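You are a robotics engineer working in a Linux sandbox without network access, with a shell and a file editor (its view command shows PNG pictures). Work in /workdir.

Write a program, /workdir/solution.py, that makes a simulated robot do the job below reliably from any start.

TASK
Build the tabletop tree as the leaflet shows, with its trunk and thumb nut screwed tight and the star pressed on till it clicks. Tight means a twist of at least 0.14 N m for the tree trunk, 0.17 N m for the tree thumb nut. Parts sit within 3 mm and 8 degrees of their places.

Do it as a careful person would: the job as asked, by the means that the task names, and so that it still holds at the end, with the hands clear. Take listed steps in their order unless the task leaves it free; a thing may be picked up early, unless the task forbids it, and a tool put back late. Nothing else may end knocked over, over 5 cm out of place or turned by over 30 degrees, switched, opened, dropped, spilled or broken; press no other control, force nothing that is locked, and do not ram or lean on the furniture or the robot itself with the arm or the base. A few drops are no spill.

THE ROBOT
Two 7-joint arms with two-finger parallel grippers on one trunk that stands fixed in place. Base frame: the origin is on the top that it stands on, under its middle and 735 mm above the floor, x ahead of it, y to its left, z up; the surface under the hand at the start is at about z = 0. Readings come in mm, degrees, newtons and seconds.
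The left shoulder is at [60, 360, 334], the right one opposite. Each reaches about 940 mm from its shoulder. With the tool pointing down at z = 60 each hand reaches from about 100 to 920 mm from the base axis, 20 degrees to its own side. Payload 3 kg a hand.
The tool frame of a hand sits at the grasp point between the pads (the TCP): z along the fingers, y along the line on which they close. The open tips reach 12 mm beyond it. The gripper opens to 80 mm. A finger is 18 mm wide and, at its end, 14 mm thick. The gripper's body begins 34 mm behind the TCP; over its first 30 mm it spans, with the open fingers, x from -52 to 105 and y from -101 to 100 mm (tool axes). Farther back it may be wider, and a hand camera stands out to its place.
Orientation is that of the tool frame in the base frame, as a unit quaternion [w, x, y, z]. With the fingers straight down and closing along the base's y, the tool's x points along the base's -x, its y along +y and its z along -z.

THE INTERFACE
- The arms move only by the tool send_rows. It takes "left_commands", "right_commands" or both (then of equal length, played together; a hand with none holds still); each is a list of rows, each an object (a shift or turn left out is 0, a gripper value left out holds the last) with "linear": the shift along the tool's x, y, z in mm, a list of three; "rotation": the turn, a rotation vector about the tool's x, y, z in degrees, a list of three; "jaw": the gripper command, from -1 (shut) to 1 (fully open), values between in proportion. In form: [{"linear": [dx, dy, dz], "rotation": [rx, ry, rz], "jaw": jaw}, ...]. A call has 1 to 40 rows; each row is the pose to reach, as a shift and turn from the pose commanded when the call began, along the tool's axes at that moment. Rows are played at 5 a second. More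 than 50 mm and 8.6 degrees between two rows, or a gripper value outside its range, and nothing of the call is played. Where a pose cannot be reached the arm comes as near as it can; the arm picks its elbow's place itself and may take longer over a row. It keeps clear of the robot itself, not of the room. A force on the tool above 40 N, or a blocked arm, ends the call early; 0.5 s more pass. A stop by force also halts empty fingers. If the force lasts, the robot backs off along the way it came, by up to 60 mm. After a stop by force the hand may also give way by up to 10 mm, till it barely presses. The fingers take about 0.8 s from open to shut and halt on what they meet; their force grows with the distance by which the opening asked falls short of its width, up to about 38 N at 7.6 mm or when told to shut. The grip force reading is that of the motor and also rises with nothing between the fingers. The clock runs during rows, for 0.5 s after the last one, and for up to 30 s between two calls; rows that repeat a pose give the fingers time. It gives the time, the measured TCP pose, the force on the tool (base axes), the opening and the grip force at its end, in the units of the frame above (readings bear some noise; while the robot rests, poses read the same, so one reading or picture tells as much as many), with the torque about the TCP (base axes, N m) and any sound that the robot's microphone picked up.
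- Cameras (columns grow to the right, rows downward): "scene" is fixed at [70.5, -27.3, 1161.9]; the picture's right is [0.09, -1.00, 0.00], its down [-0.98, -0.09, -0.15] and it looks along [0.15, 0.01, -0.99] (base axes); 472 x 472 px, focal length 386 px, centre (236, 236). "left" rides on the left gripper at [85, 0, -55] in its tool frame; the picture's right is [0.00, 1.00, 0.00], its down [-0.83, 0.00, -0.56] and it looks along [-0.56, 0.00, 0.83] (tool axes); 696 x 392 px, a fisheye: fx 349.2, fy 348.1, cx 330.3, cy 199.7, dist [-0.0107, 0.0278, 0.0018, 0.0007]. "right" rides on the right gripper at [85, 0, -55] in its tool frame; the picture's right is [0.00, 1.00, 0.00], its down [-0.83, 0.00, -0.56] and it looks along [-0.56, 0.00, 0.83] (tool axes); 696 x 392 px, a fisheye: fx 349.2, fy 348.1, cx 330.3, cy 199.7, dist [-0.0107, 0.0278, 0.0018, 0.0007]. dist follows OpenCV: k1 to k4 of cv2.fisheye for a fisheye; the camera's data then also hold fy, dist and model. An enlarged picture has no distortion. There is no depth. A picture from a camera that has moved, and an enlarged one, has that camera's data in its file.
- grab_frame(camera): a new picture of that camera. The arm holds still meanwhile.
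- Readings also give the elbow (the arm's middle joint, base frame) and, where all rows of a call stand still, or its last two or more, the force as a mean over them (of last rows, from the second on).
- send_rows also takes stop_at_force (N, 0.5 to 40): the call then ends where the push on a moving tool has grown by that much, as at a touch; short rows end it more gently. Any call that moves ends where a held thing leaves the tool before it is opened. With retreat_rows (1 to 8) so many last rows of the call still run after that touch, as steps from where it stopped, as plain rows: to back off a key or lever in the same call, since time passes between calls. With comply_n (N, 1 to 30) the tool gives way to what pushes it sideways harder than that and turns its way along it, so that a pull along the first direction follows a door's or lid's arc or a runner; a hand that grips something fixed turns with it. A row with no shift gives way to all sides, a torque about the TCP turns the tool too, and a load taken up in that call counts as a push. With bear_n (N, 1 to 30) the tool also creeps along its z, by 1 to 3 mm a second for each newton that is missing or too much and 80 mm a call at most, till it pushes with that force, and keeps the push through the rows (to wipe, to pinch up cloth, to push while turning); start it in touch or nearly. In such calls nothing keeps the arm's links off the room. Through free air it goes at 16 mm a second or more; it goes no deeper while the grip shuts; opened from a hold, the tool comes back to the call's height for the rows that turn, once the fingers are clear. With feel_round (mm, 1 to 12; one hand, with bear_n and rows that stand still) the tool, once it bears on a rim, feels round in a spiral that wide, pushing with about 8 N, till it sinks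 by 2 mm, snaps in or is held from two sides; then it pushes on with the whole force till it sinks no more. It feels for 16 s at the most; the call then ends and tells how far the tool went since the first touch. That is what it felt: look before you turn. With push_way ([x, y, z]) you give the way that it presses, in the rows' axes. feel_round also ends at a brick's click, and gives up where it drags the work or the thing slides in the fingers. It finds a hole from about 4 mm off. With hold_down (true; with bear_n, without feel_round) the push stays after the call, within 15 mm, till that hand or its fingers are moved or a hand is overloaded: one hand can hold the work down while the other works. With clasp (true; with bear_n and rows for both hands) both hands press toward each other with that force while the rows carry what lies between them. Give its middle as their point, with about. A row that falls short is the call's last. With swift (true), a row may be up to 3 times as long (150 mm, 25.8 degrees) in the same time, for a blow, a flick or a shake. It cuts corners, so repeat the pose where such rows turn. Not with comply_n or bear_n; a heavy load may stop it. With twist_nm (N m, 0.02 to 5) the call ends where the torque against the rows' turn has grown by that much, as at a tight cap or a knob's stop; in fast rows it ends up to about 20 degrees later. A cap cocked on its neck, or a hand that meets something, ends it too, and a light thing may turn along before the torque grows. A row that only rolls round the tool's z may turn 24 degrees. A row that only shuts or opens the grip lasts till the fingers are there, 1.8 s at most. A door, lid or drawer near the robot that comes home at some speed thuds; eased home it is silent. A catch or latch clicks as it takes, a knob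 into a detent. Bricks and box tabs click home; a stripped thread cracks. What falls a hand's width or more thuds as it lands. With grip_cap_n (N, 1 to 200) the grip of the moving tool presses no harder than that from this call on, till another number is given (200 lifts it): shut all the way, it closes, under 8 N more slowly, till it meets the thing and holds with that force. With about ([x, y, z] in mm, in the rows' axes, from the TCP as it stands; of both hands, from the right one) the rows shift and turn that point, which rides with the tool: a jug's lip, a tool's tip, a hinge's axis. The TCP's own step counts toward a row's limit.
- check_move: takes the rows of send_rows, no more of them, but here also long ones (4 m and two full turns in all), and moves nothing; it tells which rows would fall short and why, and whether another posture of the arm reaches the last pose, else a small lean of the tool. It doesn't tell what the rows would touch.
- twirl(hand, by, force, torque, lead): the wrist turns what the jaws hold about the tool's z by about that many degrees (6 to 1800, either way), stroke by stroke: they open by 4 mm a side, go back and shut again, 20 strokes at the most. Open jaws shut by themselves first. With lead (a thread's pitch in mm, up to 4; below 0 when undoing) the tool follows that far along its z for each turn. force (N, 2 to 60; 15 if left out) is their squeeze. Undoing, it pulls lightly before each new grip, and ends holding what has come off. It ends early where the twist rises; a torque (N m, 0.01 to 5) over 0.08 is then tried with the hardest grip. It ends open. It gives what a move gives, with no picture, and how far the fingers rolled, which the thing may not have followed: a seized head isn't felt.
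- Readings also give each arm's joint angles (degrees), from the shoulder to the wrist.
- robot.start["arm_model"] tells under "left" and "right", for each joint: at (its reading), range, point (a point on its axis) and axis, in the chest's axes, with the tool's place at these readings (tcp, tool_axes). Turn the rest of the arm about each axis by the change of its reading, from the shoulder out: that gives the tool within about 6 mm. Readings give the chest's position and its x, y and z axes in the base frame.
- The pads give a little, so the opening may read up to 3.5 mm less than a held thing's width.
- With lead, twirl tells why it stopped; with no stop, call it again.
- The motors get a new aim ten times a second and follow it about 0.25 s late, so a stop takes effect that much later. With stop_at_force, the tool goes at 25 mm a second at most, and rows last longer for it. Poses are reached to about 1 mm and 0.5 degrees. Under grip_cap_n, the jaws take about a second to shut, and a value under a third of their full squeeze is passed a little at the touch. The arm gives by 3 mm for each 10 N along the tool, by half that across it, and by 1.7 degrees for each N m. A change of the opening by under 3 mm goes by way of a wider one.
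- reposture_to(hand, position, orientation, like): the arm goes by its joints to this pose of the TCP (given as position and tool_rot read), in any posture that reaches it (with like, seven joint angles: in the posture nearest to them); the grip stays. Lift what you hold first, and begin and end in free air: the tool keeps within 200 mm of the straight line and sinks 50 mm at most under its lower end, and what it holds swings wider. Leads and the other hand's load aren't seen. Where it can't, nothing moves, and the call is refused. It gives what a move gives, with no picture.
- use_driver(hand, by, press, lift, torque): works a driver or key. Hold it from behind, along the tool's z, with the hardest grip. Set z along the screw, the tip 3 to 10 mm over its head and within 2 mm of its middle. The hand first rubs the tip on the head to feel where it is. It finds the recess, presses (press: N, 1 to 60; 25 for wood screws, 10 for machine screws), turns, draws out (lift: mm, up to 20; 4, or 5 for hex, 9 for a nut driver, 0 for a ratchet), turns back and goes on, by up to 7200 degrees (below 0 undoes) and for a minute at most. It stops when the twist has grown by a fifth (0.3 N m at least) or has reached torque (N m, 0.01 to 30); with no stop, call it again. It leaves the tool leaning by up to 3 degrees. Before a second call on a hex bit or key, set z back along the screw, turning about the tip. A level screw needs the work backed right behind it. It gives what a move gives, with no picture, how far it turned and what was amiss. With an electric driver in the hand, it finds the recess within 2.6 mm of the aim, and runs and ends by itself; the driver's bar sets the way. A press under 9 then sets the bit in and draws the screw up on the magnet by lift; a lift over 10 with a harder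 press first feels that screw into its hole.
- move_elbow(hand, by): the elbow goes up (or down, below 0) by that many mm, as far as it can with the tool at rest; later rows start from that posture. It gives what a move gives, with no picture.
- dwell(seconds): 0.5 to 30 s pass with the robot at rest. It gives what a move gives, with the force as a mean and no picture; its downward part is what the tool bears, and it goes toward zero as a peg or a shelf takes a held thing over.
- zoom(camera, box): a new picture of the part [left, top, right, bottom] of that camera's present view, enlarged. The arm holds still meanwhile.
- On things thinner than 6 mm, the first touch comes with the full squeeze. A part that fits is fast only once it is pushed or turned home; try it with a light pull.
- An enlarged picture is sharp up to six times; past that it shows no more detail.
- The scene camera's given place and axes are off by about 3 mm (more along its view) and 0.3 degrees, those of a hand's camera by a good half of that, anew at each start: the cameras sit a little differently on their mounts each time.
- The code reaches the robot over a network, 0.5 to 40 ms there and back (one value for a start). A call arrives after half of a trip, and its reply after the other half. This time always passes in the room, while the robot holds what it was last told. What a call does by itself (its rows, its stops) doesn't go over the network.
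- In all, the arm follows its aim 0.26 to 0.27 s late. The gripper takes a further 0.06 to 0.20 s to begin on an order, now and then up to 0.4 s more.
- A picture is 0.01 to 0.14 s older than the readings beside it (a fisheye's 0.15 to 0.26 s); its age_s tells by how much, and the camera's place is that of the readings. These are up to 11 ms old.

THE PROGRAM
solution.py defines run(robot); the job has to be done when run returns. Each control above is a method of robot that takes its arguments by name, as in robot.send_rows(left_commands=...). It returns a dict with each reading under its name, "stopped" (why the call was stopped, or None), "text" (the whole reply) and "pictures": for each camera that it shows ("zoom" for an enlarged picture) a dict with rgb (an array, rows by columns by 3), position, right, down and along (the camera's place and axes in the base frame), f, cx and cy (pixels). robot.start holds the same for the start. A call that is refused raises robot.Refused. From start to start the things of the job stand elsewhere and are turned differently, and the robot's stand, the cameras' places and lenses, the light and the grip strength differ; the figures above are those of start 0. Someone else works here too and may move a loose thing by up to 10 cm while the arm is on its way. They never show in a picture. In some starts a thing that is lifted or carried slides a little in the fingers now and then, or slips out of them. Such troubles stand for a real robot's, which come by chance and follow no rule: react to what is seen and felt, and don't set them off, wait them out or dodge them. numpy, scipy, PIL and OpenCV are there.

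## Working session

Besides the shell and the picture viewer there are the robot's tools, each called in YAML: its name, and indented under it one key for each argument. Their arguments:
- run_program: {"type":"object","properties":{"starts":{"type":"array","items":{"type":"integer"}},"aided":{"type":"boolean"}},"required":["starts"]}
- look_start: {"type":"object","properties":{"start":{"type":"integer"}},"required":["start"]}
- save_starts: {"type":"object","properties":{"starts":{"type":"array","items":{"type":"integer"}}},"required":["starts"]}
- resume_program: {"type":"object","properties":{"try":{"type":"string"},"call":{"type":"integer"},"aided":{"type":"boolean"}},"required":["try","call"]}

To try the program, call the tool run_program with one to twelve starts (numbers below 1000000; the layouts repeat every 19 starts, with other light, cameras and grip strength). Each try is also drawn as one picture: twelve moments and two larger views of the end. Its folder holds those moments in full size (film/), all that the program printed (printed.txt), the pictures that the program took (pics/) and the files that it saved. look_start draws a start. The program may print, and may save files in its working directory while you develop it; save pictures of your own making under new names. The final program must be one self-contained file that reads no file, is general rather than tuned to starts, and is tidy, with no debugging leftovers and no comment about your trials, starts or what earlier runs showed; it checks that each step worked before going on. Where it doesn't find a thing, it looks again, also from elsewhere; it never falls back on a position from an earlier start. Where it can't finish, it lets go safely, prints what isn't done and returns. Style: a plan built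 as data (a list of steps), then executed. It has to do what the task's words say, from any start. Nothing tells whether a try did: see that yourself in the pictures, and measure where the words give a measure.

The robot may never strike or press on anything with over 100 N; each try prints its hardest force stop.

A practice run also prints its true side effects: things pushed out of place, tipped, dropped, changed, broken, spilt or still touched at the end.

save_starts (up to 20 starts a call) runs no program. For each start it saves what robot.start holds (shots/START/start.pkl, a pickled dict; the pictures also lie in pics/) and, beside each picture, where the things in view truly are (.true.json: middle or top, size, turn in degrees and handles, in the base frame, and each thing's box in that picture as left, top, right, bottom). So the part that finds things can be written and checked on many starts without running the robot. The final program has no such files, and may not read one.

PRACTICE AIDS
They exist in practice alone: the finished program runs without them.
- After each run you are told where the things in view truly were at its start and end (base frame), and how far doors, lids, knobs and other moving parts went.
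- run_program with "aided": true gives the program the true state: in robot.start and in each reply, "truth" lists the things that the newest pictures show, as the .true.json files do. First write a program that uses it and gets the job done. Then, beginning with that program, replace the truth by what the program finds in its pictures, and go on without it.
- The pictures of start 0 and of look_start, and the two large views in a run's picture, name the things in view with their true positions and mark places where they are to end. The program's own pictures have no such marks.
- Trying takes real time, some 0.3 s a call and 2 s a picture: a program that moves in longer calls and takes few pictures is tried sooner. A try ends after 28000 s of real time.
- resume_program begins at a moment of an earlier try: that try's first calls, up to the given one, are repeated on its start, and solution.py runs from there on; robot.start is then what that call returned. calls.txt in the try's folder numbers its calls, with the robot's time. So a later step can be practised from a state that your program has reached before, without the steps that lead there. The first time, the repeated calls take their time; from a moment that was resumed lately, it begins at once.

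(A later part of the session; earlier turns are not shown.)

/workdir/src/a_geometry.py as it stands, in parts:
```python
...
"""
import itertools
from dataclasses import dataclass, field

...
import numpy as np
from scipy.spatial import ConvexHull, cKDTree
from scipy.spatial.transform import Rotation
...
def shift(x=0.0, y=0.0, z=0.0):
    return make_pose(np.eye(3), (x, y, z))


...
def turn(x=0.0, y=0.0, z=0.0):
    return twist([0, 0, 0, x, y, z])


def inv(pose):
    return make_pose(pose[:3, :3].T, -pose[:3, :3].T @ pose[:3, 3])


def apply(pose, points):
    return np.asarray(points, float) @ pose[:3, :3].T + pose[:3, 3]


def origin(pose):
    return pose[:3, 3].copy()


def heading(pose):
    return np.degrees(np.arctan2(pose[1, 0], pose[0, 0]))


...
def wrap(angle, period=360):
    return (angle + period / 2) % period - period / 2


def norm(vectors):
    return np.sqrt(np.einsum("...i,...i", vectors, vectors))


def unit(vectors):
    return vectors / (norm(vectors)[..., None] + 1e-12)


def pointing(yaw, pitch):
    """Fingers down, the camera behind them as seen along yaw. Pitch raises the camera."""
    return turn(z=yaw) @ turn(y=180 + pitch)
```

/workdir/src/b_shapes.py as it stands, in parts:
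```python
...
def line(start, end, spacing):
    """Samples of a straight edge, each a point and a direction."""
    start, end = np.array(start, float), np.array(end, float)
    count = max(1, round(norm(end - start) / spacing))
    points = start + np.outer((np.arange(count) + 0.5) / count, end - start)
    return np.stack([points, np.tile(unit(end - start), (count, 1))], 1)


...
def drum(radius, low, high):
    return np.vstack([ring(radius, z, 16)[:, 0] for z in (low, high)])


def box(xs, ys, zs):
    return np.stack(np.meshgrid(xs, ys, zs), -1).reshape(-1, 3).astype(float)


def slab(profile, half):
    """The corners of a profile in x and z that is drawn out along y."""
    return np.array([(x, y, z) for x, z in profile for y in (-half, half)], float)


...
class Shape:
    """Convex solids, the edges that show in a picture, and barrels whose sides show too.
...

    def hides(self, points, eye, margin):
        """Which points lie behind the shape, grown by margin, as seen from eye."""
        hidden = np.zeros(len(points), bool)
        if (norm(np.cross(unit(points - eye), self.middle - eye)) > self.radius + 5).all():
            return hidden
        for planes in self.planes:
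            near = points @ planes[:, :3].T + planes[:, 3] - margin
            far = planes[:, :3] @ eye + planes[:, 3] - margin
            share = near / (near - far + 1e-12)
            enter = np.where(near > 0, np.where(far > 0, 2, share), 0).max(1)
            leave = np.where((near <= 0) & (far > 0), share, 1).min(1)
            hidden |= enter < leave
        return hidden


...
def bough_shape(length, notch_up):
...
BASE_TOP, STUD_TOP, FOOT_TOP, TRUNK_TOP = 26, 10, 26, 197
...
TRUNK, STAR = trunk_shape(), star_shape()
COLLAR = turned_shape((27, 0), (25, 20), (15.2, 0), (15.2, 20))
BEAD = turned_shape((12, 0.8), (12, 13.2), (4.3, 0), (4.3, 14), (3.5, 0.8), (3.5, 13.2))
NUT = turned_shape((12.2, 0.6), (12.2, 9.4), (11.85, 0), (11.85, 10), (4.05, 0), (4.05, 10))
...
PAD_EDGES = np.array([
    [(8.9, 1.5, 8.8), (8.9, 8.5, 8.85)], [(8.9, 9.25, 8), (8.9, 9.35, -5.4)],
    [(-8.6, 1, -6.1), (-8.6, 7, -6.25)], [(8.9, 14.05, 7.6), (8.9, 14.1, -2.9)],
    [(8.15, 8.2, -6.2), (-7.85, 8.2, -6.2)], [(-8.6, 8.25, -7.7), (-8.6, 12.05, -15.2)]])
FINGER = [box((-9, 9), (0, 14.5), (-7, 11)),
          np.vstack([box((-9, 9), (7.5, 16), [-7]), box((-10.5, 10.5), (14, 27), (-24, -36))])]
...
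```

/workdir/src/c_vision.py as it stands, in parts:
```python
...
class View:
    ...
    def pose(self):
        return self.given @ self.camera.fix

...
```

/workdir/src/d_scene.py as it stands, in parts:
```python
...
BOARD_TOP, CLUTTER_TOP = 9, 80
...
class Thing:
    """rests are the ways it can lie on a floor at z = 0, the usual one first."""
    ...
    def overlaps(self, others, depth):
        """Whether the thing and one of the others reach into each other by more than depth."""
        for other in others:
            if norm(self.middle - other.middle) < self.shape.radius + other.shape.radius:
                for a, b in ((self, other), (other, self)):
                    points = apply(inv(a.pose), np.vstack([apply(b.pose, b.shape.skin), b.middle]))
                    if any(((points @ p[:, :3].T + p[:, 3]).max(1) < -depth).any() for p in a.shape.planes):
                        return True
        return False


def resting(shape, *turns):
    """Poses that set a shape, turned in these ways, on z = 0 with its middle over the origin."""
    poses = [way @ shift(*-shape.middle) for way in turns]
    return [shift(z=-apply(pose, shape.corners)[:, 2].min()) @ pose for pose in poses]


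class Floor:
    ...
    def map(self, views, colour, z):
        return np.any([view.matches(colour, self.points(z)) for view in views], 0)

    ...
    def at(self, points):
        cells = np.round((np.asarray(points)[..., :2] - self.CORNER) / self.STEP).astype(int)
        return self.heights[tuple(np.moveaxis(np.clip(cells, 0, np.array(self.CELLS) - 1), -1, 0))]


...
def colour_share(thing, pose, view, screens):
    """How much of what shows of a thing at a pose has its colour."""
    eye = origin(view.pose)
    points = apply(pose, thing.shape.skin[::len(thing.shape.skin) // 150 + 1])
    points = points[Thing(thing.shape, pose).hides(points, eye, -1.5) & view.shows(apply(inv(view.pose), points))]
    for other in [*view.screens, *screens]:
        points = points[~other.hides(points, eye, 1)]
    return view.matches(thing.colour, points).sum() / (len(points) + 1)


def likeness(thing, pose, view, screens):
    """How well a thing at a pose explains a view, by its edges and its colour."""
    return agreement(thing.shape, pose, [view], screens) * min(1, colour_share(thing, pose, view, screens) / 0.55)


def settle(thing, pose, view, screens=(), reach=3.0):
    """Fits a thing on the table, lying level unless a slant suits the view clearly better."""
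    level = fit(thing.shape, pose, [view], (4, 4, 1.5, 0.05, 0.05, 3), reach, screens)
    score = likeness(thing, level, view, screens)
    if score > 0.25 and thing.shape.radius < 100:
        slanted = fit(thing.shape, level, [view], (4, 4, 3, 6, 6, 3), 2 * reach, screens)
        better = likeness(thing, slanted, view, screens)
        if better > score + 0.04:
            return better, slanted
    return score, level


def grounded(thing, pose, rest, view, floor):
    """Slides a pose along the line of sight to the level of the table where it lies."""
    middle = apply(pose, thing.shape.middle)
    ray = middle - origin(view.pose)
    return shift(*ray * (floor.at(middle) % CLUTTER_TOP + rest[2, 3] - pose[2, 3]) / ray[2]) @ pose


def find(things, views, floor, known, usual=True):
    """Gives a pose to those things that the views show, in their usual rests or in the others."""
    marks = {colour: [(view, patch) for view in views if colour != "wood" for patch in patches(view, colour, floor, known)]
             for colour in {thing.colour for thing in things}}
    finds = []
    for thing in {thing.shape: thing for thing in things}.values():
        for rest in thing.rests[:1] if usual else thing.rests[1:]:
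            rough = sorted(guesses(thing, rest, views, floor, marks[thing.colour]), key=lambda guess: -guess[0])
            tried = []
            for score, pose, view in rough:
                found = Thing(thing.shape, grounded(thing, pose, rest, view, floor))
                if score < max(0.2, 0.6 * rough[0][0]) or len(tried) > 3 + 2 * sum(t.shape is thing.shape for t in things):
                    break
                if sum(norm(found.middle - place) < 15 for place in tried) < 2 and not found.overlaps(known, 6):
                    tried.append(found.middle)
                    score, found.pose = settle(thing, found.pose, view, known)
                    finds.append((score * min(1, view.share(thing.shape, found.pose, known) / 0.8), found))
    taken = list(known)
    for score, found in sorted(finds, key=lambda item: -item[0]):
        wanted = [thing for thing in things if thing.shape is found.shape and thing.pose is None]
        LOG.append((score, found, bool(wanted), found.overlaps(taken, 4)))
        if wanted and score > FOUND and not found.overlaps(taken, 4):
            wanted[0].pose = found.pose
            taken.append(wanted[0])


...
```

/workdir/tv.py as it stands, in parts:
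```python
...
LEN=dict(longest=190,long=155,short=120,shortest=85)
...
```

```bash
cd /workdir
python - <<'E'
s=open('src/d_scene.py').read()
a=s.index("def settle("); b=s.index("def find(things")
s=s[:a]+'''def levelled(thing, pose, eye, floor):
    """The nearest pose in which a thing rests level on the table, as seen along the same line of sight."""
    rest = max(thing.rests, key=lambda rest: rest[2, :3] @ pose[2, :3])
    ray = apply(pose, thing.shape.middle) - eye
    height = floor.at(eye + ray) % CLUTTER_TOP
    place = eye + ray * (height + apply(rest, thing.shape.middle)[2] - eye[2]) / ray[2]
    return shift(*place[:2], height) @ turn(z=heading(pose @ inv(rest))) @ rest


def settle(thing, pose, view, floor, screens=()):
    """Fits a thing on the table, level unless a slant suits the view clearly better. Gives a score too."""
    level = fit(thing.shape, levelled(thing, pose, origin(view.pose), floor), [view], (4, 4, 0.3, 0.05, 0.05, 3), 3, screens)
    options = [(likeness(thing, level, view, screens), level)]
    if options[0][0] < 0.85 and len(thing.rests) > 1:
        for start in (level, pose):
            slanted = fit(thing.shape, start, [view], (4, 4, 3, 6, 6, 3), 5, screens)
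            options.append((likeness(thing, slanted, view, screens) - 0.05, slanted))
    return max(options, key=lambda option: option[0])


'''+s[b:]
s=s.replace("Thing(thing.shape, grounded(thing, pose, rest, view, floor))","Thing(thing.shape, pose)").replace("settle(thing, found.pose, view, known)","settle(thing, pose, view, floor, known)")
s=s.replace('''            if norm(self.middle - other.middle) < self.shape.radius + other.shape.radius:
''','''            apart = norm(self.middle - other.middle)
            if apart < 13:
                return True
            if apart < self.shape.radius + other.shape.radius:
''').replace("np.vstack([apply(b.pose, b.shape.skin), b.middle])","apply(b.pose, b.shape.skin)").replace("found.overlaps(taken, 4)","found.overlaps(taken, 3)")
open('src/d_scene.py','w').write(s)
s=open('src/b_shapes.py').read()
s=s.replace('''    def hides(self, points, eye, margin):
        """Which points lie behind''','''    def distance(self, points):
        """A lower bound of the distance from the shape to the nearest of some points, 30 mm at most."""
        points = points[((points > self.corners.min(0) - 30) & (points < self.corners.max(0) + 30)).all(1)]
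        return min((planes[:, :3] @ points.T + planes[:, 3:]).max(0).min(initial=30) for planes in self.planes)

    def hides(self, points, eye, margin):
        """Which points lie behind''')
a=s.index("FINGER = [")
s=s[:a]+'''PAD = 2.5  # the middle of a pad along the tool's z
HAND = Shape([
    np.vstack([box((-19, 19), (-102, 102), [-34]), box((-32, 32), (-102, 102), [-100])]),
    box((-52.5, -20), (-17, 17), (-44.5, -90)),
    slab([(25, -89), (68, -72), (68, -92), (25, -110)], 10),
    slab([(68, -72), (78, -59), (88, -52.5), (97, -49), (104.5, -60), (95, -92), (68, -92)], 16),
    drum(46, -100, -160), box((-22, 22), (-100, 100), (-125, -160))], spacing=8)


@functools.lru_cache(None)
def fingers(gap):
    """Both fingers at an opening, with the edges of their pads."""
    solids = [box((-9, 9), (0, 14.5), (-7, 12)),
              np.vstack([box((-9, 9), (7.5, 16), [-7]), box((-10.5, 10.5), (14, 27), (-24, -36))])]
    solids, edges = ([(item + (0, gap / 2, 0)) * (1, side, 1) for item in items for side in (-1, 1)]
                     for items in (solids, PAD_EDGES))
    return Shape(solids, spacing=5), np.vstack([line(*edge, 0.5) for edge in edges])


'''
open('src/b_shapes.py','w').write(s)
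s=open('src/a_geometry.py').read()
s=s.replace("import itertools\n","import functools\nimport itertools\n").replace("ConvexHull, cKDTree","ConvexHull")
open('src/a_geometry.py','w').write(s)
E
cat > src/e_plan.py <<'E'
# ---------------------------------------------------------------- the parts and how they can be held


@dataclass
class Hold:
    """The tool's pose in a part's frame, the width between the pads, and how much it is disliked."""
    tool: np.ndarray
    width: float
    cost: float


@dataclass(eq=False)
class Part(Thing):
    """twins are the turns that leave it looking the same; seat is its pose on the tree."""
    twins: list = field(default_factory=list)
    holds: list = field(default_factory=list)
    seat: np.ndarray = None
    fall: float = 0.0  # how far it may be left to slide down the rod
    placed: bool = False


def holds(pinches, pitches, liked=0, roll=0):
    """Holds with the pads' middle at (x, y, z, width, cost), closing along y or along y rolled about x."""
    return [Hold(shift(x, y, z) @ turn(x=roll) @ pointing(0, pitch) @ shift(z=-PAD), width,
                 cost + abs(wrap(pitch - liked)) / 25)
            for x, y, z, width, cost in pinches for pitch in pitches]


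UPRIGHT, ON_SIDE, UPSIDE_DOWN = np.eye(4), turn(x=90), turn(x=180)
HALF_TURNS, ALL_TURNS = [UPRIGHT, turn(z=180)], [turn(z=yaw) for yaw in range(0, 360, 15)]


def round_part(name, colour, shape, height, width, level, fall, liked):
    both_ways = shape is not COLLAR
    ways = [UPRIGHT] + [shift(z=height) @ UPSIDE_DOWN] * both_ways
    grips = []
    for pitch in (0, 12, 22, 32, -15, -30):
        low = 1.8 + (12 - PAD) * np.cos(np.radians(pitch)) + 9 * abs(np.sin(np.radians(pitch)))
        grips += holds([(-pitch / 15, 0, max(low, height * 0.6), width, 0)], [pitch], liked)
    grips += holds([(x, 0, height / 2, width, 3) for x in (-4, 0)], (-42, -48, -90), liked)
    if not both_ways:
        grips += holds([(0, 0, 4, width, 3)], (160, 180, 200), 180)
    rests = resting(shape, UPRIGHT, ON_SIDE, *[UPSIDE_DOWN] * (not both_ways))
    return Part(shape, None, name, colour, rests, [way @ spin for way in ways for spin in ALL_TURNS], grips,
                shift(z=level), fall)


def bough(name, colour, length, level):
    shape = bough_shape(length, colour == "dark")
    offsets = [x for x in (20, 26, 32, 38, 44, 50, 58) if x <= length / 2 - 15]
    grips = holds([(-x, 0, 14.5, 14, x / 30) for x in offsets], (0, -10, -20, -30, -40), -10)
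    grips += holds([(x, 0, 14.5, 14, 1 + abs(x) / 30) for x in offsets[:3] + [-x for x in offsets[:3]]], (15, 30), 15)
    ends = [side * x for side in (-1, 1) for x in {13, min(40, length / 2 - 30)}]
    grips += holds([(x, 0, 11.5, 14, 4) for x in (-26, 26)], (150, 180, 210), 180)
    for roll in (90, -90):
        grips += holds([(x, -4.5 * np.sign(roll), 13, 26, 4) for x in ends], (-20, 0, 15, 30), 0, roll)
    return Part(shape, None, name, colour, resting(shape, UPRIGHT, ON_SIDE, UPSIDE_DOWN), HALF_TURNS, grips,
                shift(z=level) @ turn(z=90 * (colour == "dark")))


def trunk():
    grips = holds([(0, 0, TRUNK_TOP - 16.5, 6, 0)], [0]) + holds([(0, 0, 175, 6, 4)], (-20, 20, -45, -60))
    return Part(TRUNK, None, "trunk", "wood", resting(TRUNK, UPRIGHT, turn(x=-93.5)), ALL_TURNS, grips, shift(z=BASE_TOP))


def star():
    grips = holds([(0, 0, 31, 12, 0)], (0, 15, 30, -15, -30))
    grips += [Hold(turn(z=90) @ hold.tool, 57, 4) for hold in holds([(x, 0, 35, 57, 0) for x in (-6, 6)],
                                                                     (-60, -90, -120, 60, 90, 120))]
    return Part(STAR, None, "star", "gold", [shift(z=8)] + resting(STAR, ON_SIDE), HALF_TURNS, grips,
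                shift(z=BASE_TOP + TRUNK_TOP - 12) @ turn(z=90))


# ---------------------------------------------------------------- reach and clearance


class Reach:
    """Where an arm's elbow and wrist go, with the elbow up, and how near its joints come to their stops."""

    def __init__(self, model, chest):
        points, tcp = np.array(model["point"]), np.array(model["tcp"])
        self.shoulder = points[1] + chest
        self.upper, self.fore = norm(points[3] - points[1]), norm(points[4] - points[3])
        self.aside, self.back = norm(points[6] - points[5]), (tcp - points[6]) @ model["tool_axes"][2]
        self.kink = np.arccos(abs(unit(points[4] - points[3]) @ model["axis"][4]))
        self.side = np.sign(self.shoulder[1])
        self.rolls = np.sort(np.array(model["range"][6]) * self.side)

    def solve(self, poses):
        """For many poses: the strain (inf out of reach), the wrist's roll, and points along the arm."""
        ahead = poses[:, :3, 2]
        flange = poses[:, :3, 3] - self.back * ahead
        out = fore = unit((flange - self.shoulder) * (1, 1, 0))
        for _ in range(12):
            out = unit(out + unit(fore - ahead * (fore * ahead).sum(1)[:, None]))
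            out = unit(out - ahead * (out * ahead).sum(1)[:, None])
            wrist = flange - self.aside * out
            span, way = norm(wrist - self.shoulder), unit(wrist - self.shoulder)
            hinge = unit(np.cross((0, 0, 1), way))
            bend = np.arccos(np.clip((span ** 2 + self.fore ** 2 - self.upper ** 2) / (2 * span * self.fore), -1, 1))
            link, fore = (way * np.cos(a)[:, None] + np.cross(hinge, way) * np.sin(a)[:, None]
                          for a in (bend, bend + self.kink))
        axis = unit(np.cross(fore, ahead))
        flex = np.degrees(np.arccos((fore * ahead).sum(1)))
        skew = np.degrees(np.arccos(np.clip((axis * hinge).sum(1), -1, 1)))
        roll = np.degrees(np.arctan2(-(poses[:, :3, 1] * out).sum(1), -(poses[:, :3, 0] * out).sum(1)))
        roll = self.rolls.mean() + wrap(roll - self.rolls.mean())
        room = np.array([(span - 245) / 60, (self.upper + self.fore - 12 - span) / 50, (flex - 14) / 20, (165 - flex) / 20,
                         (115 - skew) / 40, (roll - self.rolls[0] - 8) / 15, (self.rolls[1] - 8 - roll) / 15])
        strain = np.where((room > 0).all(0) & (abs((axis * out).sum(1)) < 0.1), (2 * (1 - room).clip(0) ** 2).sum(0), np.inf)
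        elbow = wrist - self.fore * link
        balls = [wrist + (elbow - wrist) * share for share in np.linspace(0, 1, 6)]
        balls += [wrist + 30 * axis, wrist - 30 * axis, flange + 30 * ahead, flange - 30 * ahead]
        return strain, roll, np.stack(balls, 1)


class Space:
    """What an arm has to keep clear of."""
    ARM = 60

    def __init__(self, things, floor):
        self.points = np.vstack([apply(thing.pose, thing.shape.skin) for thing in things])
        self.tall, self.floor = self.points[self.points[:, 2] > 60][::3], floor

    def gap(self, shape, pose):
        """The clearance of a shape from the things and from the table."""
        points = apply(pose, shape.skin)
        near = self.points[((self.points > points.min(0) - 30) & (self.points < points.max(0) + 30)).all(1)]
        return shape.distance(apply(inv(pose), near)), (points[:, 2] - self.floor.at(points)).min()

    def clearance(self, tool, opening, balls):
        """The least room that is left, where fingers may come closer than the hand and the hand than the arm."""
        tips, tips_up = self.gap(fingers(round(opening))[0], tool)
        arm = min(norm(self.tall[:, None] - balls).min(initial=200), (balls[:, 2] - self.floor.at(balls)).min(),
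                  (self.floor.high + (60, 0) - balls[:, :2]).min())
        return min(tips + 2, 10 * tips_up, *self.gap(HAND, tool), arm - self.ARM)


LEAST_ROOM = 3.5


def crowding(room):
    return np.inf if room < LEAST_ROOM else 4 * (max(0, 18 - room) / 14) ** 2


def opening_for(hold):
    return min(80, hold.width + 16)


def best_poses(reach, space, tools, opening, rises):
    """The cost of each tool pose and of those straight above it, as the arm comes down by rises."""
    costs = np.where(tools[:, 2, 2] < -0.55, 0.0, np.inf)
    solved = [reach.solve(shift(z=rise) @ tools) for rise in rises]
    costs += np.max([strain for strain, _, _ in solved], 0)
    for i in np.nonzero(np.isfinite(costs))[0]:
        room = 30
        for rise, (_, _, balls) in zip(rises, solved):
            if room >= LEAST_ROOM:
                room = min(room, space.clearance(shift(z=rise) @ tools[i], opening, balls[i]))
        costs[i] += crowding(room)
    return costs


def ways_to_take(reach, space, part, hold):
    """The ways to take a part in a hold, as (cost, the part's pose as it is then thought of)."""
    poses = part.pose @ np.array(part.twins)
    costs = best_poses(reach, space, poses @ hold.tool, opening_for(hold), (0, 35, 70, 130, 200))
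    return [(costs[i], poses[i]) for i in np.argsort(costs) if np.isfinite(costs[i])]


def ways_to_put(reach, space, part, hold, tree, entry):
    """The ways to bring a part down to its seat, as (cost, seat, how far above it it is let go)."""
    seats = tree @ part.seat @ np.array([twin for twin in part.twins if twin[2, 2] > 0])
    above = entry - seats[0, 2, 3]
    for short in [0, *np.arange(above % 10, min(part.fall, above - 25), 10)]:
        rises = np.linspace(0, above - short + 30, 4)
        costs = best_poses(reach, space, shift(z=short) @ seats @ hold.tool, hold.width + 10, rises)
        if np.isfinite(costs).any():
            return [(costs[i] + short / 25, seats[i], short) for i in np.argsort(costs) if np.isfinite(costs[i])]
    return []


E
cat >> tv.py <<'E'
def parts():
    P=[trunk(),round_part('collar','red',COLLAR,20,52,26,170,32)]
    for i,(n,l) in enumerate(LEN.items()):
        P+=[bough(f'{n} dark bough','dark',l,52+40*i),bough(f'{n} pale bough','pale',l,52+40*i)]
        if i<3: P.append(round_part('bead','wood',BEAD,14,24,78+40*i,120,32))
    return P+[round_part('nut','gold',NUT,10,24.5,198,0,0),star()]
E
sed -i 's/\[a-d\]_/[a-e]_/' tv.py
cat > tmp/ik.py <<'E'
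exec(open('/workdir/tv.py').read())
import re
st=pickle.load(open('shots/0/start.pkl','rb')); R={h:Reach(st['arm_model'][h],np.array(st['chest position'])) for h in('left','right')}
print(vars(R['left']),R['right'].rolls)
seen=set()
for f in ('runs/014_start0/log.txt','runs/015_start19/log.txt'):
  for l in open(f):
    m=re.match(r'\s+(left|right) (\[.*?\]) yp \[(.*?)\] el (\[.*?\]) q (\[.*?\])',l)
    if not m: continue
    h=m[1]; p=eval(m[2]); y,t=map(float,m[3].split()); k=(h,)+tuple(np.round(np.array(p)/15))
    if k in seen: continue
    seen.add(k); s,r,b=R[h].solve((shift(*p)@pointing(y,t))[None]); q=eval(m[5])
    print(h,p,y,t,'strain %.1f roll %.0f/%.0f'%(s[0],r[0],q[6]*R[h].side),'elbow',b[0,5].round(),m[4],q[3:6])
E
python tmp/ik.py
```

```text
{'shoulder': array([ 59.9, 360. , 333.9]), 'upper': np.float64(326.6563178632858), 'fore': np.float64(392.8071918893543), 'aside': np.float64(138.55125405423072), 'back': np.float64(100.0), 'kink': np.float64(0.21138692511133772), 'side': np.float64(1.0), 'rolls': array([-209.,  119.])} [-119.  209.]
left [613.1, 219.5, 401.0] 0.0 0.0 strain 0.0 roll 14/14 elbow [128. 343. 653.] [149.7, 339.0, 645.5] [106.2, -0.2, 72.1]
right [460.1, -291.2, 400.6] 0.0 0.0 strain 0.0 roll -10/-8 elbow [ -36. -377.  646.] [-13.1, -360.4, 651.9] [136.1, 2.1, 71.3]
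left [545.4, 229.2, 434.8] 0.0 24.0 strain 0.0 roll 13/13 elbow [ 89. 353. 659.] [170.3, 337.8, 642.2] [94.4, 5.1, 103.8]
right [545.6, -230.2, 433.3] -0.0 24.0 strain 0.0 roll -13/-13 elbow [  89. -353.  659.] [169.6, -340.7, 641.4] [94.6, 5.0, 103.6]
left [306.0, 231.1, 433.6] 0.0 24.0 strain 0.0 roll 23/17 elbow [-130.  443.  587.] [-59.0, 371.0, 635.0] [135.4, 11.3, 103.8]
right [304.6, -231.1, 435.9] 0.0 24.0 strain 0.0 roll -23/-16 elbow [-131. -444.  586.] [-64.9, -367.5, 634.8] [135.1, 11.6, 104.5]
left [369.5, -159.3, 255.7] -0.0 9.9 strain 0.0 roll 51/60 elbow [145. 214. 613.] [193.9, 238.0, 604.8] [106.4, -2.9, 62.2]
right [400.0, -378.4, 399.6] -0.0 0.2 strain 1.0 roll 3/1 elbow [-115. -351.  610.] [-75.5, -367.8, 634.2] [145.2, -2.6, 74.8]
left [388.6, -193.2, 244.9] -40.7 20.4 strain 0.0 roll 14/26 elbow [168. 182. 586.] [247.8, 188.8, 539.2] [79.9, -13.1, 86.3]
left [472.8, -123.8, 252.1] -120.1 5.2 strain 0.0 roll -65/-52 elbow [185. 215. 599.] [245.2, 266.3, 584.6] [101.6, -28.4, 63.5]
left [229.2, -169.8, 331.2] -39.8 -10.3 strain 0.0 roll 39/34 elbow [ 90. 273. 647.] [56.8, 287.0, 655.5] [124.4, -2.1, 49.6]
left [401.7, 377.3, 401.8] -0.1 0.1 strain 0.9 roll -3/-2 elbow [-114.  351.  611.] [-74.1, 356.9, 628.5] [144.8, -0.3, 74.9]
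right [371.2, -160.0, 257.0] -0.2 9.6 strain 1.6 roll -27/-22 elbow [  40. -373.  660.] [14.4, -349.0, 656.0] [150.5, 12.0, 59.2]
right [398.5, -110.0, 239.6] 60.2 24.9 strain 0.0 roll 15/16 elbow [  99. -331.  657.] [119.0, -309.3, 650.6] [131.7, -8.3, 73.1]
right [349.8, -266.6, 251.6] 120.4 4.9 strain inf roll 96/93 elbow [ -28. -384.  648.] [-60.7, -428.4, 628.3] [168.2, -10.8, 51.4]
right [355.5, -298.9, 332.0] 39.5 -10.0 strain inf roll 32/34 elbow [-132. -403.  594.] [-142.0, -383.3, 587.5] [165.1, 7.4, 59.7]
left [640.9, 266.7, 400.2] 0.0 0.0 strain 0.0 roll 9/9 elbow [145. 346. 649.] [166.5, 343.9, 638.1] [102.4, -0.4, 72.8]
right [560.5, -386.5, 399.1] 0.0 0.0 strain 0.0 roll 3/3 elbow [  65. -360.  661.] [83.3, -361.5, 659.5] [120.4, 0.0, 70.0]
left [306.7, 233.2, 434.1] 0.0 23.7 strain 0.0 roll 23/16 elbow [-131.  442.  586.] [-63.9, 368.5, 638.0] [135.5, 11.2, 103.8]
right [308.3, -230.6, 436.5] -0.2 23.8 strain 0.0 roll -23/-15 elbow [-128. -442.  588.] [-65.3, -358.5, 635.0] [134.6, 12.3, 104.5]
left [343.8, 102.7, 166.3] -0.3 25.2 strain 0.0 roll 21/24 elbow [125. 296. 648.] [123.5, 309.4, 649.5] [144.3, 17.1, 58.1]
right [345.2, -423.8, 164.4] 0.5 25.1 strain inf roll 6/6 elbow [  83. -366.  660.] [77.2, -369.0, 662.0] [157.8, -6.0, 59.1]
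left [289.8, 122.2, 162.7] -62.2 11.5 strain inf roll -9/-18 elbow [111. 312. 653.] [40.2, 329.3, 659.5] [160.6, 4.7, 44.2]
right [296.0, -440.3, 164.3] 54.5 13.3 strain inf roll 32/24 elbow [  86. -384.  659.] [-88.7, -546.2, 560.6] [173.8, -61.4, 68.2]
left [276.4, 93.6, 250.4] -88.0 17.8 strain inf roll -27/-35 elbow [ 31. 395. 657.] [-3.9, 357.0, 652.8] [151.5, -0.7, 63.9]
right [284.0, -416.4, 236.2] 79.1 17.9 strain inf roll 77/38 elbow [-145. -292.  579.] [-101.7, -619.2, 448.2] [173.8, -59.8, 97.0]
left [311.3, 141.7, 175.8] 60.2 4.9 strain inf roll 75/76 elbow [108. 290. 649.] [-18.0, 322.2, 651.2] [166.6, 33.0, 37.0]
right [311.2, -463.9, 176.2] -60.3 5.0 strain inf roll -26/-73 elbow [  82. -365.  660.] [-122.8, -527.1, 545.4] [171.1, -53.1, 60.1]
left [244.8, 103.9, 256.6] 39.8 2.5 strain inf roll 91/70 elbow [ 12. 429. 649.] [-111.3, 374.1, 611.6] [163.7, 29.9, 58.4]
right [260.6, -432.0, 237.9] -44.6 3.1 strain inf roll -24/-74 elbow [-204. -265.  501.] [-165.1, -597.3, 328.7] [173.9, -57.2, 103.0]
left [330.0, 298.4, 327.1] -0.3 -0.2 strain inf roll 13/12 elbow [-163.  411.  567.] [-135.4, 399.2, 591.7] [163.2, 1.1, 69.0]
right [329.5, -301.5, 329.9] 0.2 0.0 strain inf roll -12/-54 elbow [-167. -409.  564.] [7.4, -649.2, 472.6] [158.9, -42.4, 90.6]
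left [251.1, 141.2, 170.4] 0.1 7.3 strain inf roll 29/31 elbow [ 83. 318. 657.] [-18.8, 372.7, 650.5] [170.7, 21.5, 42.1]
right [278.2, -324.3, 206.4] -0.2 6.7 strain inf roll -8/-56 elbow [-104. -388.  615.] [-26.6, -672.4, 379.0] [173.8, -59.8, 94.1]
left [244.8, 137.5, 168.0] -6.9 5.2 strain inf roll 25/27 elbow [ 86. 309. 656.] [-23.5, 374.5, 650.5] [172.0, 20.9, 39.8]
left [248.7, 147.6, 148.7] -4.8 7.2 strain inf roll 11/26 elbow [ 95. 271. 646.] [0.5, 362.9, 655.2] [172.3, 21.4, 36.8]
left [244.8, 152.2, 146.5] -10.9 4.8 strain inf roll 0/14 elbow [ 93. 256. 642.] [-34.9, 345.9, 644.4] [173.8, 32.2, 36.9]
left [511.9, 134.1, 152.4] 0.2 0.3 strain 1.7 roll 26/38 elbow [227. 276. 602.] [206.1, 347.2, 625.5] [135.8, -16.4, 35.7]
right [478.6, -292.1, 279.9] -0.1 0.0 strain 0.2 roll -9/-54 elbow [  70. -358.  660.] [143.8, -631.8, 491.7] [140.4, -59.4, 83.3]
left [521.6, 103.1, 155.4] 40.0 0.1 strain 1.3 roll 69/80 elbow [230. 265. 596.] [216.5, 330.8, 619.6] [131.3, -15.4, 37.2]
```

```bash
cd /workdir; ls; wc -l src/*; cat src/a_geometry.py src/b_shapes.py
```

```text
__pycache__
dev.py
mont.py
pics
runs
shots
solution.py
src
start0
tmp
tv.py
   76 src/a_geometry.py
  169 src/b_shapes.py
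  238 src/c_vision.py
  225 src/d_scene.py
  182 src/e_plan.py
  890 total
"""Builds the tabletop tree with two arms, from the pictures of the hand cameras.

Lengths are in mm, angles in degrees, poses are 4 x 4 matrices in the base frame.
"""
import functools
import itertools
from dataclasses import dataclass, field

import cv2
import numpy as np
from scipy.spatial import ConvexHull
from scipy.spatial.transform import Rotation

# ---------------------------------------------------------------- poses


def make_pose(axes, place):
    pose = np.eye(4)
    pose[:3, :3], pose[:3, 3] = axes, place
    return pose


def shift(x=0.0, y=0.0, z=0.0):
    return make_pose(np.eye(3), (x, y, z))


def twist(step):
    """The pose of a shift and a rotation vector, given as six numbers."""
    return make_pose(cv2.Rodrigues(np.radians(np.array(step[3:], float)))[0], step[:3])


def untwist(pose):
    return np.r_[pose[:3, 3], Rotation.from_matrix(pose[:3, :3]).as_rotvec(degrees=True)]


def turn(x=0.0, y=0.0, z=0.0):
    return twist([0, 0, 0, x, y, z])


def inv(pose):
    return make_pose(pose[:3, :3].T, -pose[:3, :3].T @ pose[:3, 3])


def apply(pose, points):
    return np.asarray(points, float) @ pose[:3, :3].T + pose[:3, 3]


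def origin(pose):
    return pose[:3, 3].copy()


def heading(pose):
    return np.degrees(np.arctan2(pose[1, 0], pose[0, 0]))


def lean(pose):
    return np.degrees(np.arccos(np.clip(pose[2, 2], -1, 1)))


def wrap(angle, period=360):
    return (angle + period / 2) % period - period / 2


def norm(vectors):
    return np.sqrt(np.einsum("...i,...i", vectors, vectors))


def unit(vectors):
    return vectors / (norm(vectors)[..., None] + 1e-12)


def pointing(yaw, pitch):
    """Fingers down, the camera behind them as seen along yaw. Pitch raises the camera."""
    return turn(z=yaw) @ turn(y=180 + pitch)


# ---------------------------------------------------------------- shapes


def line(start, end, spacing):
    """Samples of a straight edge, each a point and a direction."""
    start, end = np.array(start, float), np.array(end, float)
    count = max(1, round(norm(end - start) / spacing))
    points = start + np.outer((np.arange(count) + 0.5) / count, end - start)
    return np.stack([points, np.tile(unit(end - start), (count, 1))], 1)


def ring(radius, z, count=48):
    """Samples of a round edge about the z axis."""
    angle = np.arange(count) * 2 * np.pi / count
    cos, sin = np.cos(angle), np.sin(angle)
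    return np.stack([np.c_[radius * cos, radius * sin, 0 * cos + z], np.c_[-sin, cos, 0 * cos]], 1)


def drum(radius, low, high):
    return np.vstack([ring(radius, z, 16)[:, 0] for z in (low, high)])


def box(xs, ys, zs):
    return np.stack(np.meshgrid(xs, ys, zs), -1).reshape(-1, 3).astype(float)


def slab(profile, half):
    """The corners of a profile in x and z that is drawn out along y."""
    return np.array([(x, y, z) for x, z in profile for y in (-half, half)], float)


def slab_edges(profile, half, spacing):
    edges = []
    for (x0, z0), (x1, z1) in zip(profile, profile[1:] + profile[:1]):
        edges += [line((x0, y, z0), (x1, y, z1), spacing) for y in (-half, half)]
        edges.append(line((x0, -half, z0), (x0, half, z0), spacing))
    return edges


def surface(corners, spacing):
    """Points spread over a convex solid."""
    points = []
    for a, b, c in corners[ConvexHull(corners).simplices]:
        count = int(max(norm(b - a), norm(c - a), norm(c - b)) / spacing * 2) + 1
        u, v = np.array(np.triu_indices(count + 1)) / count
        points.append(a + np.outer(u, b - a) + np.outer(1 - v, c - a))
    points = np.vstack(points)
    return points[np.unique(np.round(points / spacing), axis=0, return_index=True)[1]]


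class Shape:
    """Convex solids, the edges that show in a picture, and barrels whose sides show too.

    A dark shape is known to be darker than what lies around it.
    """

    def __init__(self, solids, edges=(), barrels=(), dark=False, spacing=4.0):
        self.planes = [np.unique(ConvexHull(s).equations.round(5), axis=0) for s in solids]
        self.corners = np.vstack(solids)
        self.skin = np.vstack([surface(s, spacing) for s in solids])
        self.middle = (self.corners.min(0) + self.corners.max(0)) / 2
        self.radius = norm(self.corners - self.middle).max()
        self.edges = np.vstack([np.zeros((0, 2, 3)), *edges])
        self.barrels, self.dark = barrels, dark

    def outline(self, eye):
        """The edge samples that are seen from eye."""
        edges = [self.edges]
        for ends, count in self.barrels:
            if norm(eye[:2]) > 2 * ends[0][0]:
                for side in (-1, 1):
                    angle = np.arctan2(eye[1], eye[0]) + side * np.arccos(ends[0][0] / norm(eye[:2]))
                    start, end = [(r * np.cos(angle), r * np.sin(angle), z) for r, z in ends[::side]]
                    edges.append(line(start, end, (ends[1][1] - ends[0][1]) / count))
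        edges = np.vstack(edges)
        return edges[~self.hides(edges[:, 0], eye, -0.3)]

    def distance(self, points):
        """A lower bound of the distance from the shape to the nearest of some points, 30 mm at most."""
        points = points[((points > self.corners.min(0) - 30) & (points < self.corners.max(0) + 30)).all(1)]
        return min((planes[:, :3] @ points.T + planes[:, 3:]).max(0).min(initial=30) for planes in self.planes)

    def hides(self, points, eye, margin):
        """Which points lie behind the shape, grown by margin, as seen from eye."""
        hidden = np.zeros(len(points), bool)
        if (norm(np.cross(unit(points - eye), self.middle - eye)) > self.radius + 5).all():
            return hidden
        for planes in self.planes:
            near = points @ planes[:, :3].T + planes[:, 3] - margin
            far = planes[:, :3] @ eye + planes[:, 3] - margin
            share = near / (near - far + 1e-12)
            enter = np.where(near > 0, np.where(far > 0, 2, share), 0).max(1)
            leave = np.where((near <= 0) & (far > 0), share, 1).min(1)
            hidden |= enter < leave
        return hidden


def turned_shape(low, high, *rings):
    """A round part whose side runs from low to high, with further rings; each is a radius and a height."""
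    edges = [ring(radius, z) for radius, z in (low, high, *rings)]
    return Shape([np.vstack([ring(*end, 16)[:, 0] for end in (low, high)])], edges, [((low, high), 8)])


def bough_shape(length, notch_up):
    slope = [(length / 2, 0), (length / 2, 3.2), (length / 2 - 26, 26)]
    if notch_up:
        half, web = slope + [(9.4, 26), (7.4, 24), (7.4, 13)], (0, 13)
    else:
        half, web = [(7.4, 13), (7.4, 2), (9.4, 0)] + slope, (13, 26)
    profile = half + [(-x, z) for x, z in reversed(half)]
    wings = [slab([(side * x, z) for x, z in half + [(7.4, 2 * web[0])]], 7) for side in (-1, 1)]
    edges = slab_edges(profile, 7, 3) + [ring(3.5, z, 24) for z in web]
    return Shape(wings + [box((-12, 12), (-7, 7), web)], edges)


def star_shape():
    angles, radii = np.radians(np.arange(10) * 36), np.tile([29.6, 13.3], 5)
    profile = list(zip(radii * np.sin(angles), 26 + radii * np.cos(angles)))
    rays = [slab([(0, 26), profile[i - 1], profile[i], profile[i + 1]], 5.9) for i in range(0, 10, 2)]
    return Shape(rays + [drum(5.5, 0, 16)], slab_edges(profile, 5.9, 2) + [ring(5.5, 0, 16)])


def rod_shape(low, top, count, *solids):
    """A 6 mm rod with a chamfered tip."""
    edges = [ring(1.9, top, 24), ring(2.9, top - 1.5, 32)]
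    return [drum(2.9, low, top - 1.5), *solids], edges, [(((2.9, low), (2.9, top - 1.5)), count)]


def trunk_shape():
    solids, edges, barrels = rod_shape(FOOT_TOP, TRUNK_TOP, 70, drum(13.9, 0, FOOT_TOP))
    edges += [ring(13.9, 0), ring(13.9, FOOT_TOP)]
    return Shape(solids, edges, barrels + [(((13.9, 0), (13.9, FOOT_TOP)), 12)], spacing=3)


BASE_TOP, STUD_TOP, FOOT_TOP, TRUNK_TOP = 26, 10, 26, 197
BASE = Shape([drum(75, 0, BASE_TOP)], [ring(75, BASE_TOP, 120), ring(75, 0, 120)], dark=True, spacing=6)
STUD = Shape(*rod_shape(0, STUD_TOP, 16))
ROD_TIP = Shape(*rod_shape(TRUNK_TOP - 50, TRUNK_TOP, 40))
TRUNK, STAR = trunk_shape(), star_shape()
COLLAR = turned_shape((27, 0), (25, 20), (15.2, 0), (15.2, 20))
BEAD = turned_shape((12, 0.8), (12, 13.2), (4.3, 0), (4.3, 14), (3.5, 0.8), (3.5, 13.2))
NUT = turned_shape((12.2, 0.6), (12.2, 9.4), (11.85, 0), (11.85, 10), (4.05, 0), (4.05, 10))
LEAFLET = Shape([slab([(0, 0), (193, 265), (205, 0)], 210)],
                [line((0, -210, 0), (0, 210, 0), 5)] + [line((0, y, 0), (193, y, 265), 5) for y in (-210, 210)],
                spacing=10)

PAD_EDGES = np.array([
    [(8.9, 1.5, 8.8), (8.9, 8.5, 8.85)], [(8.9, 9.25, 8), (8.9, 9.35, -5.4)],
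    [(-8.6, 1, -6.1), (-8.6, 7, -6.25)], [(8.9, 14.05, 7.6), (8.9, 14.1, -2.9)],
    [(8.15, 8.2, -6.2), (-7.85, 8.2, -6.2)], [(-8.6, 8.25, -7.7), (-8.6, 12.05, -15.2)]])
PAD = 2.5  # the middle of a pad along the tool's z
HAND = Shape([
    np.vstack([box((-19, 19), (-102, 102), [-34]), box((-32, 32), (-102, 102), [-100])]),
    box((-52.5, -20), (-17, 17), (-44.5, -90)),
    slab([(25, -89), (68, -72), (68, -92), (25, -110)], 10),
    slab([(68, -72), (78, -59), (88, -52.5), (97, -49), (104.5, -60), (95, -92), (68, -92)], 16),
    drum(46, -100, -160), box((-22, 22), (-100, 100), (-125, -160))], spacing=8)


@functools.lru_cache(None)
def fingers(gap):
    """Both fingers at an opening, with the edges of their pads."""
    solids = [box((-9, 9), (0, 14.5), (-7, 12)),
              np.vstack([box((-9, 9), (7.5, 16), [-7]), box((-10.5, 10.5), (14, 27), (-24, -36))])]
    solids, edges = ([(item + (0, gap / 2, 0)) * (1, side, 1) for item in items for side in (-1, 1)]
                     for items in (solids, PAD_EDGES))
    return Shape(solids, spacing=5), np.vstack([line(*edge, 0.5) for edge in edges])
```

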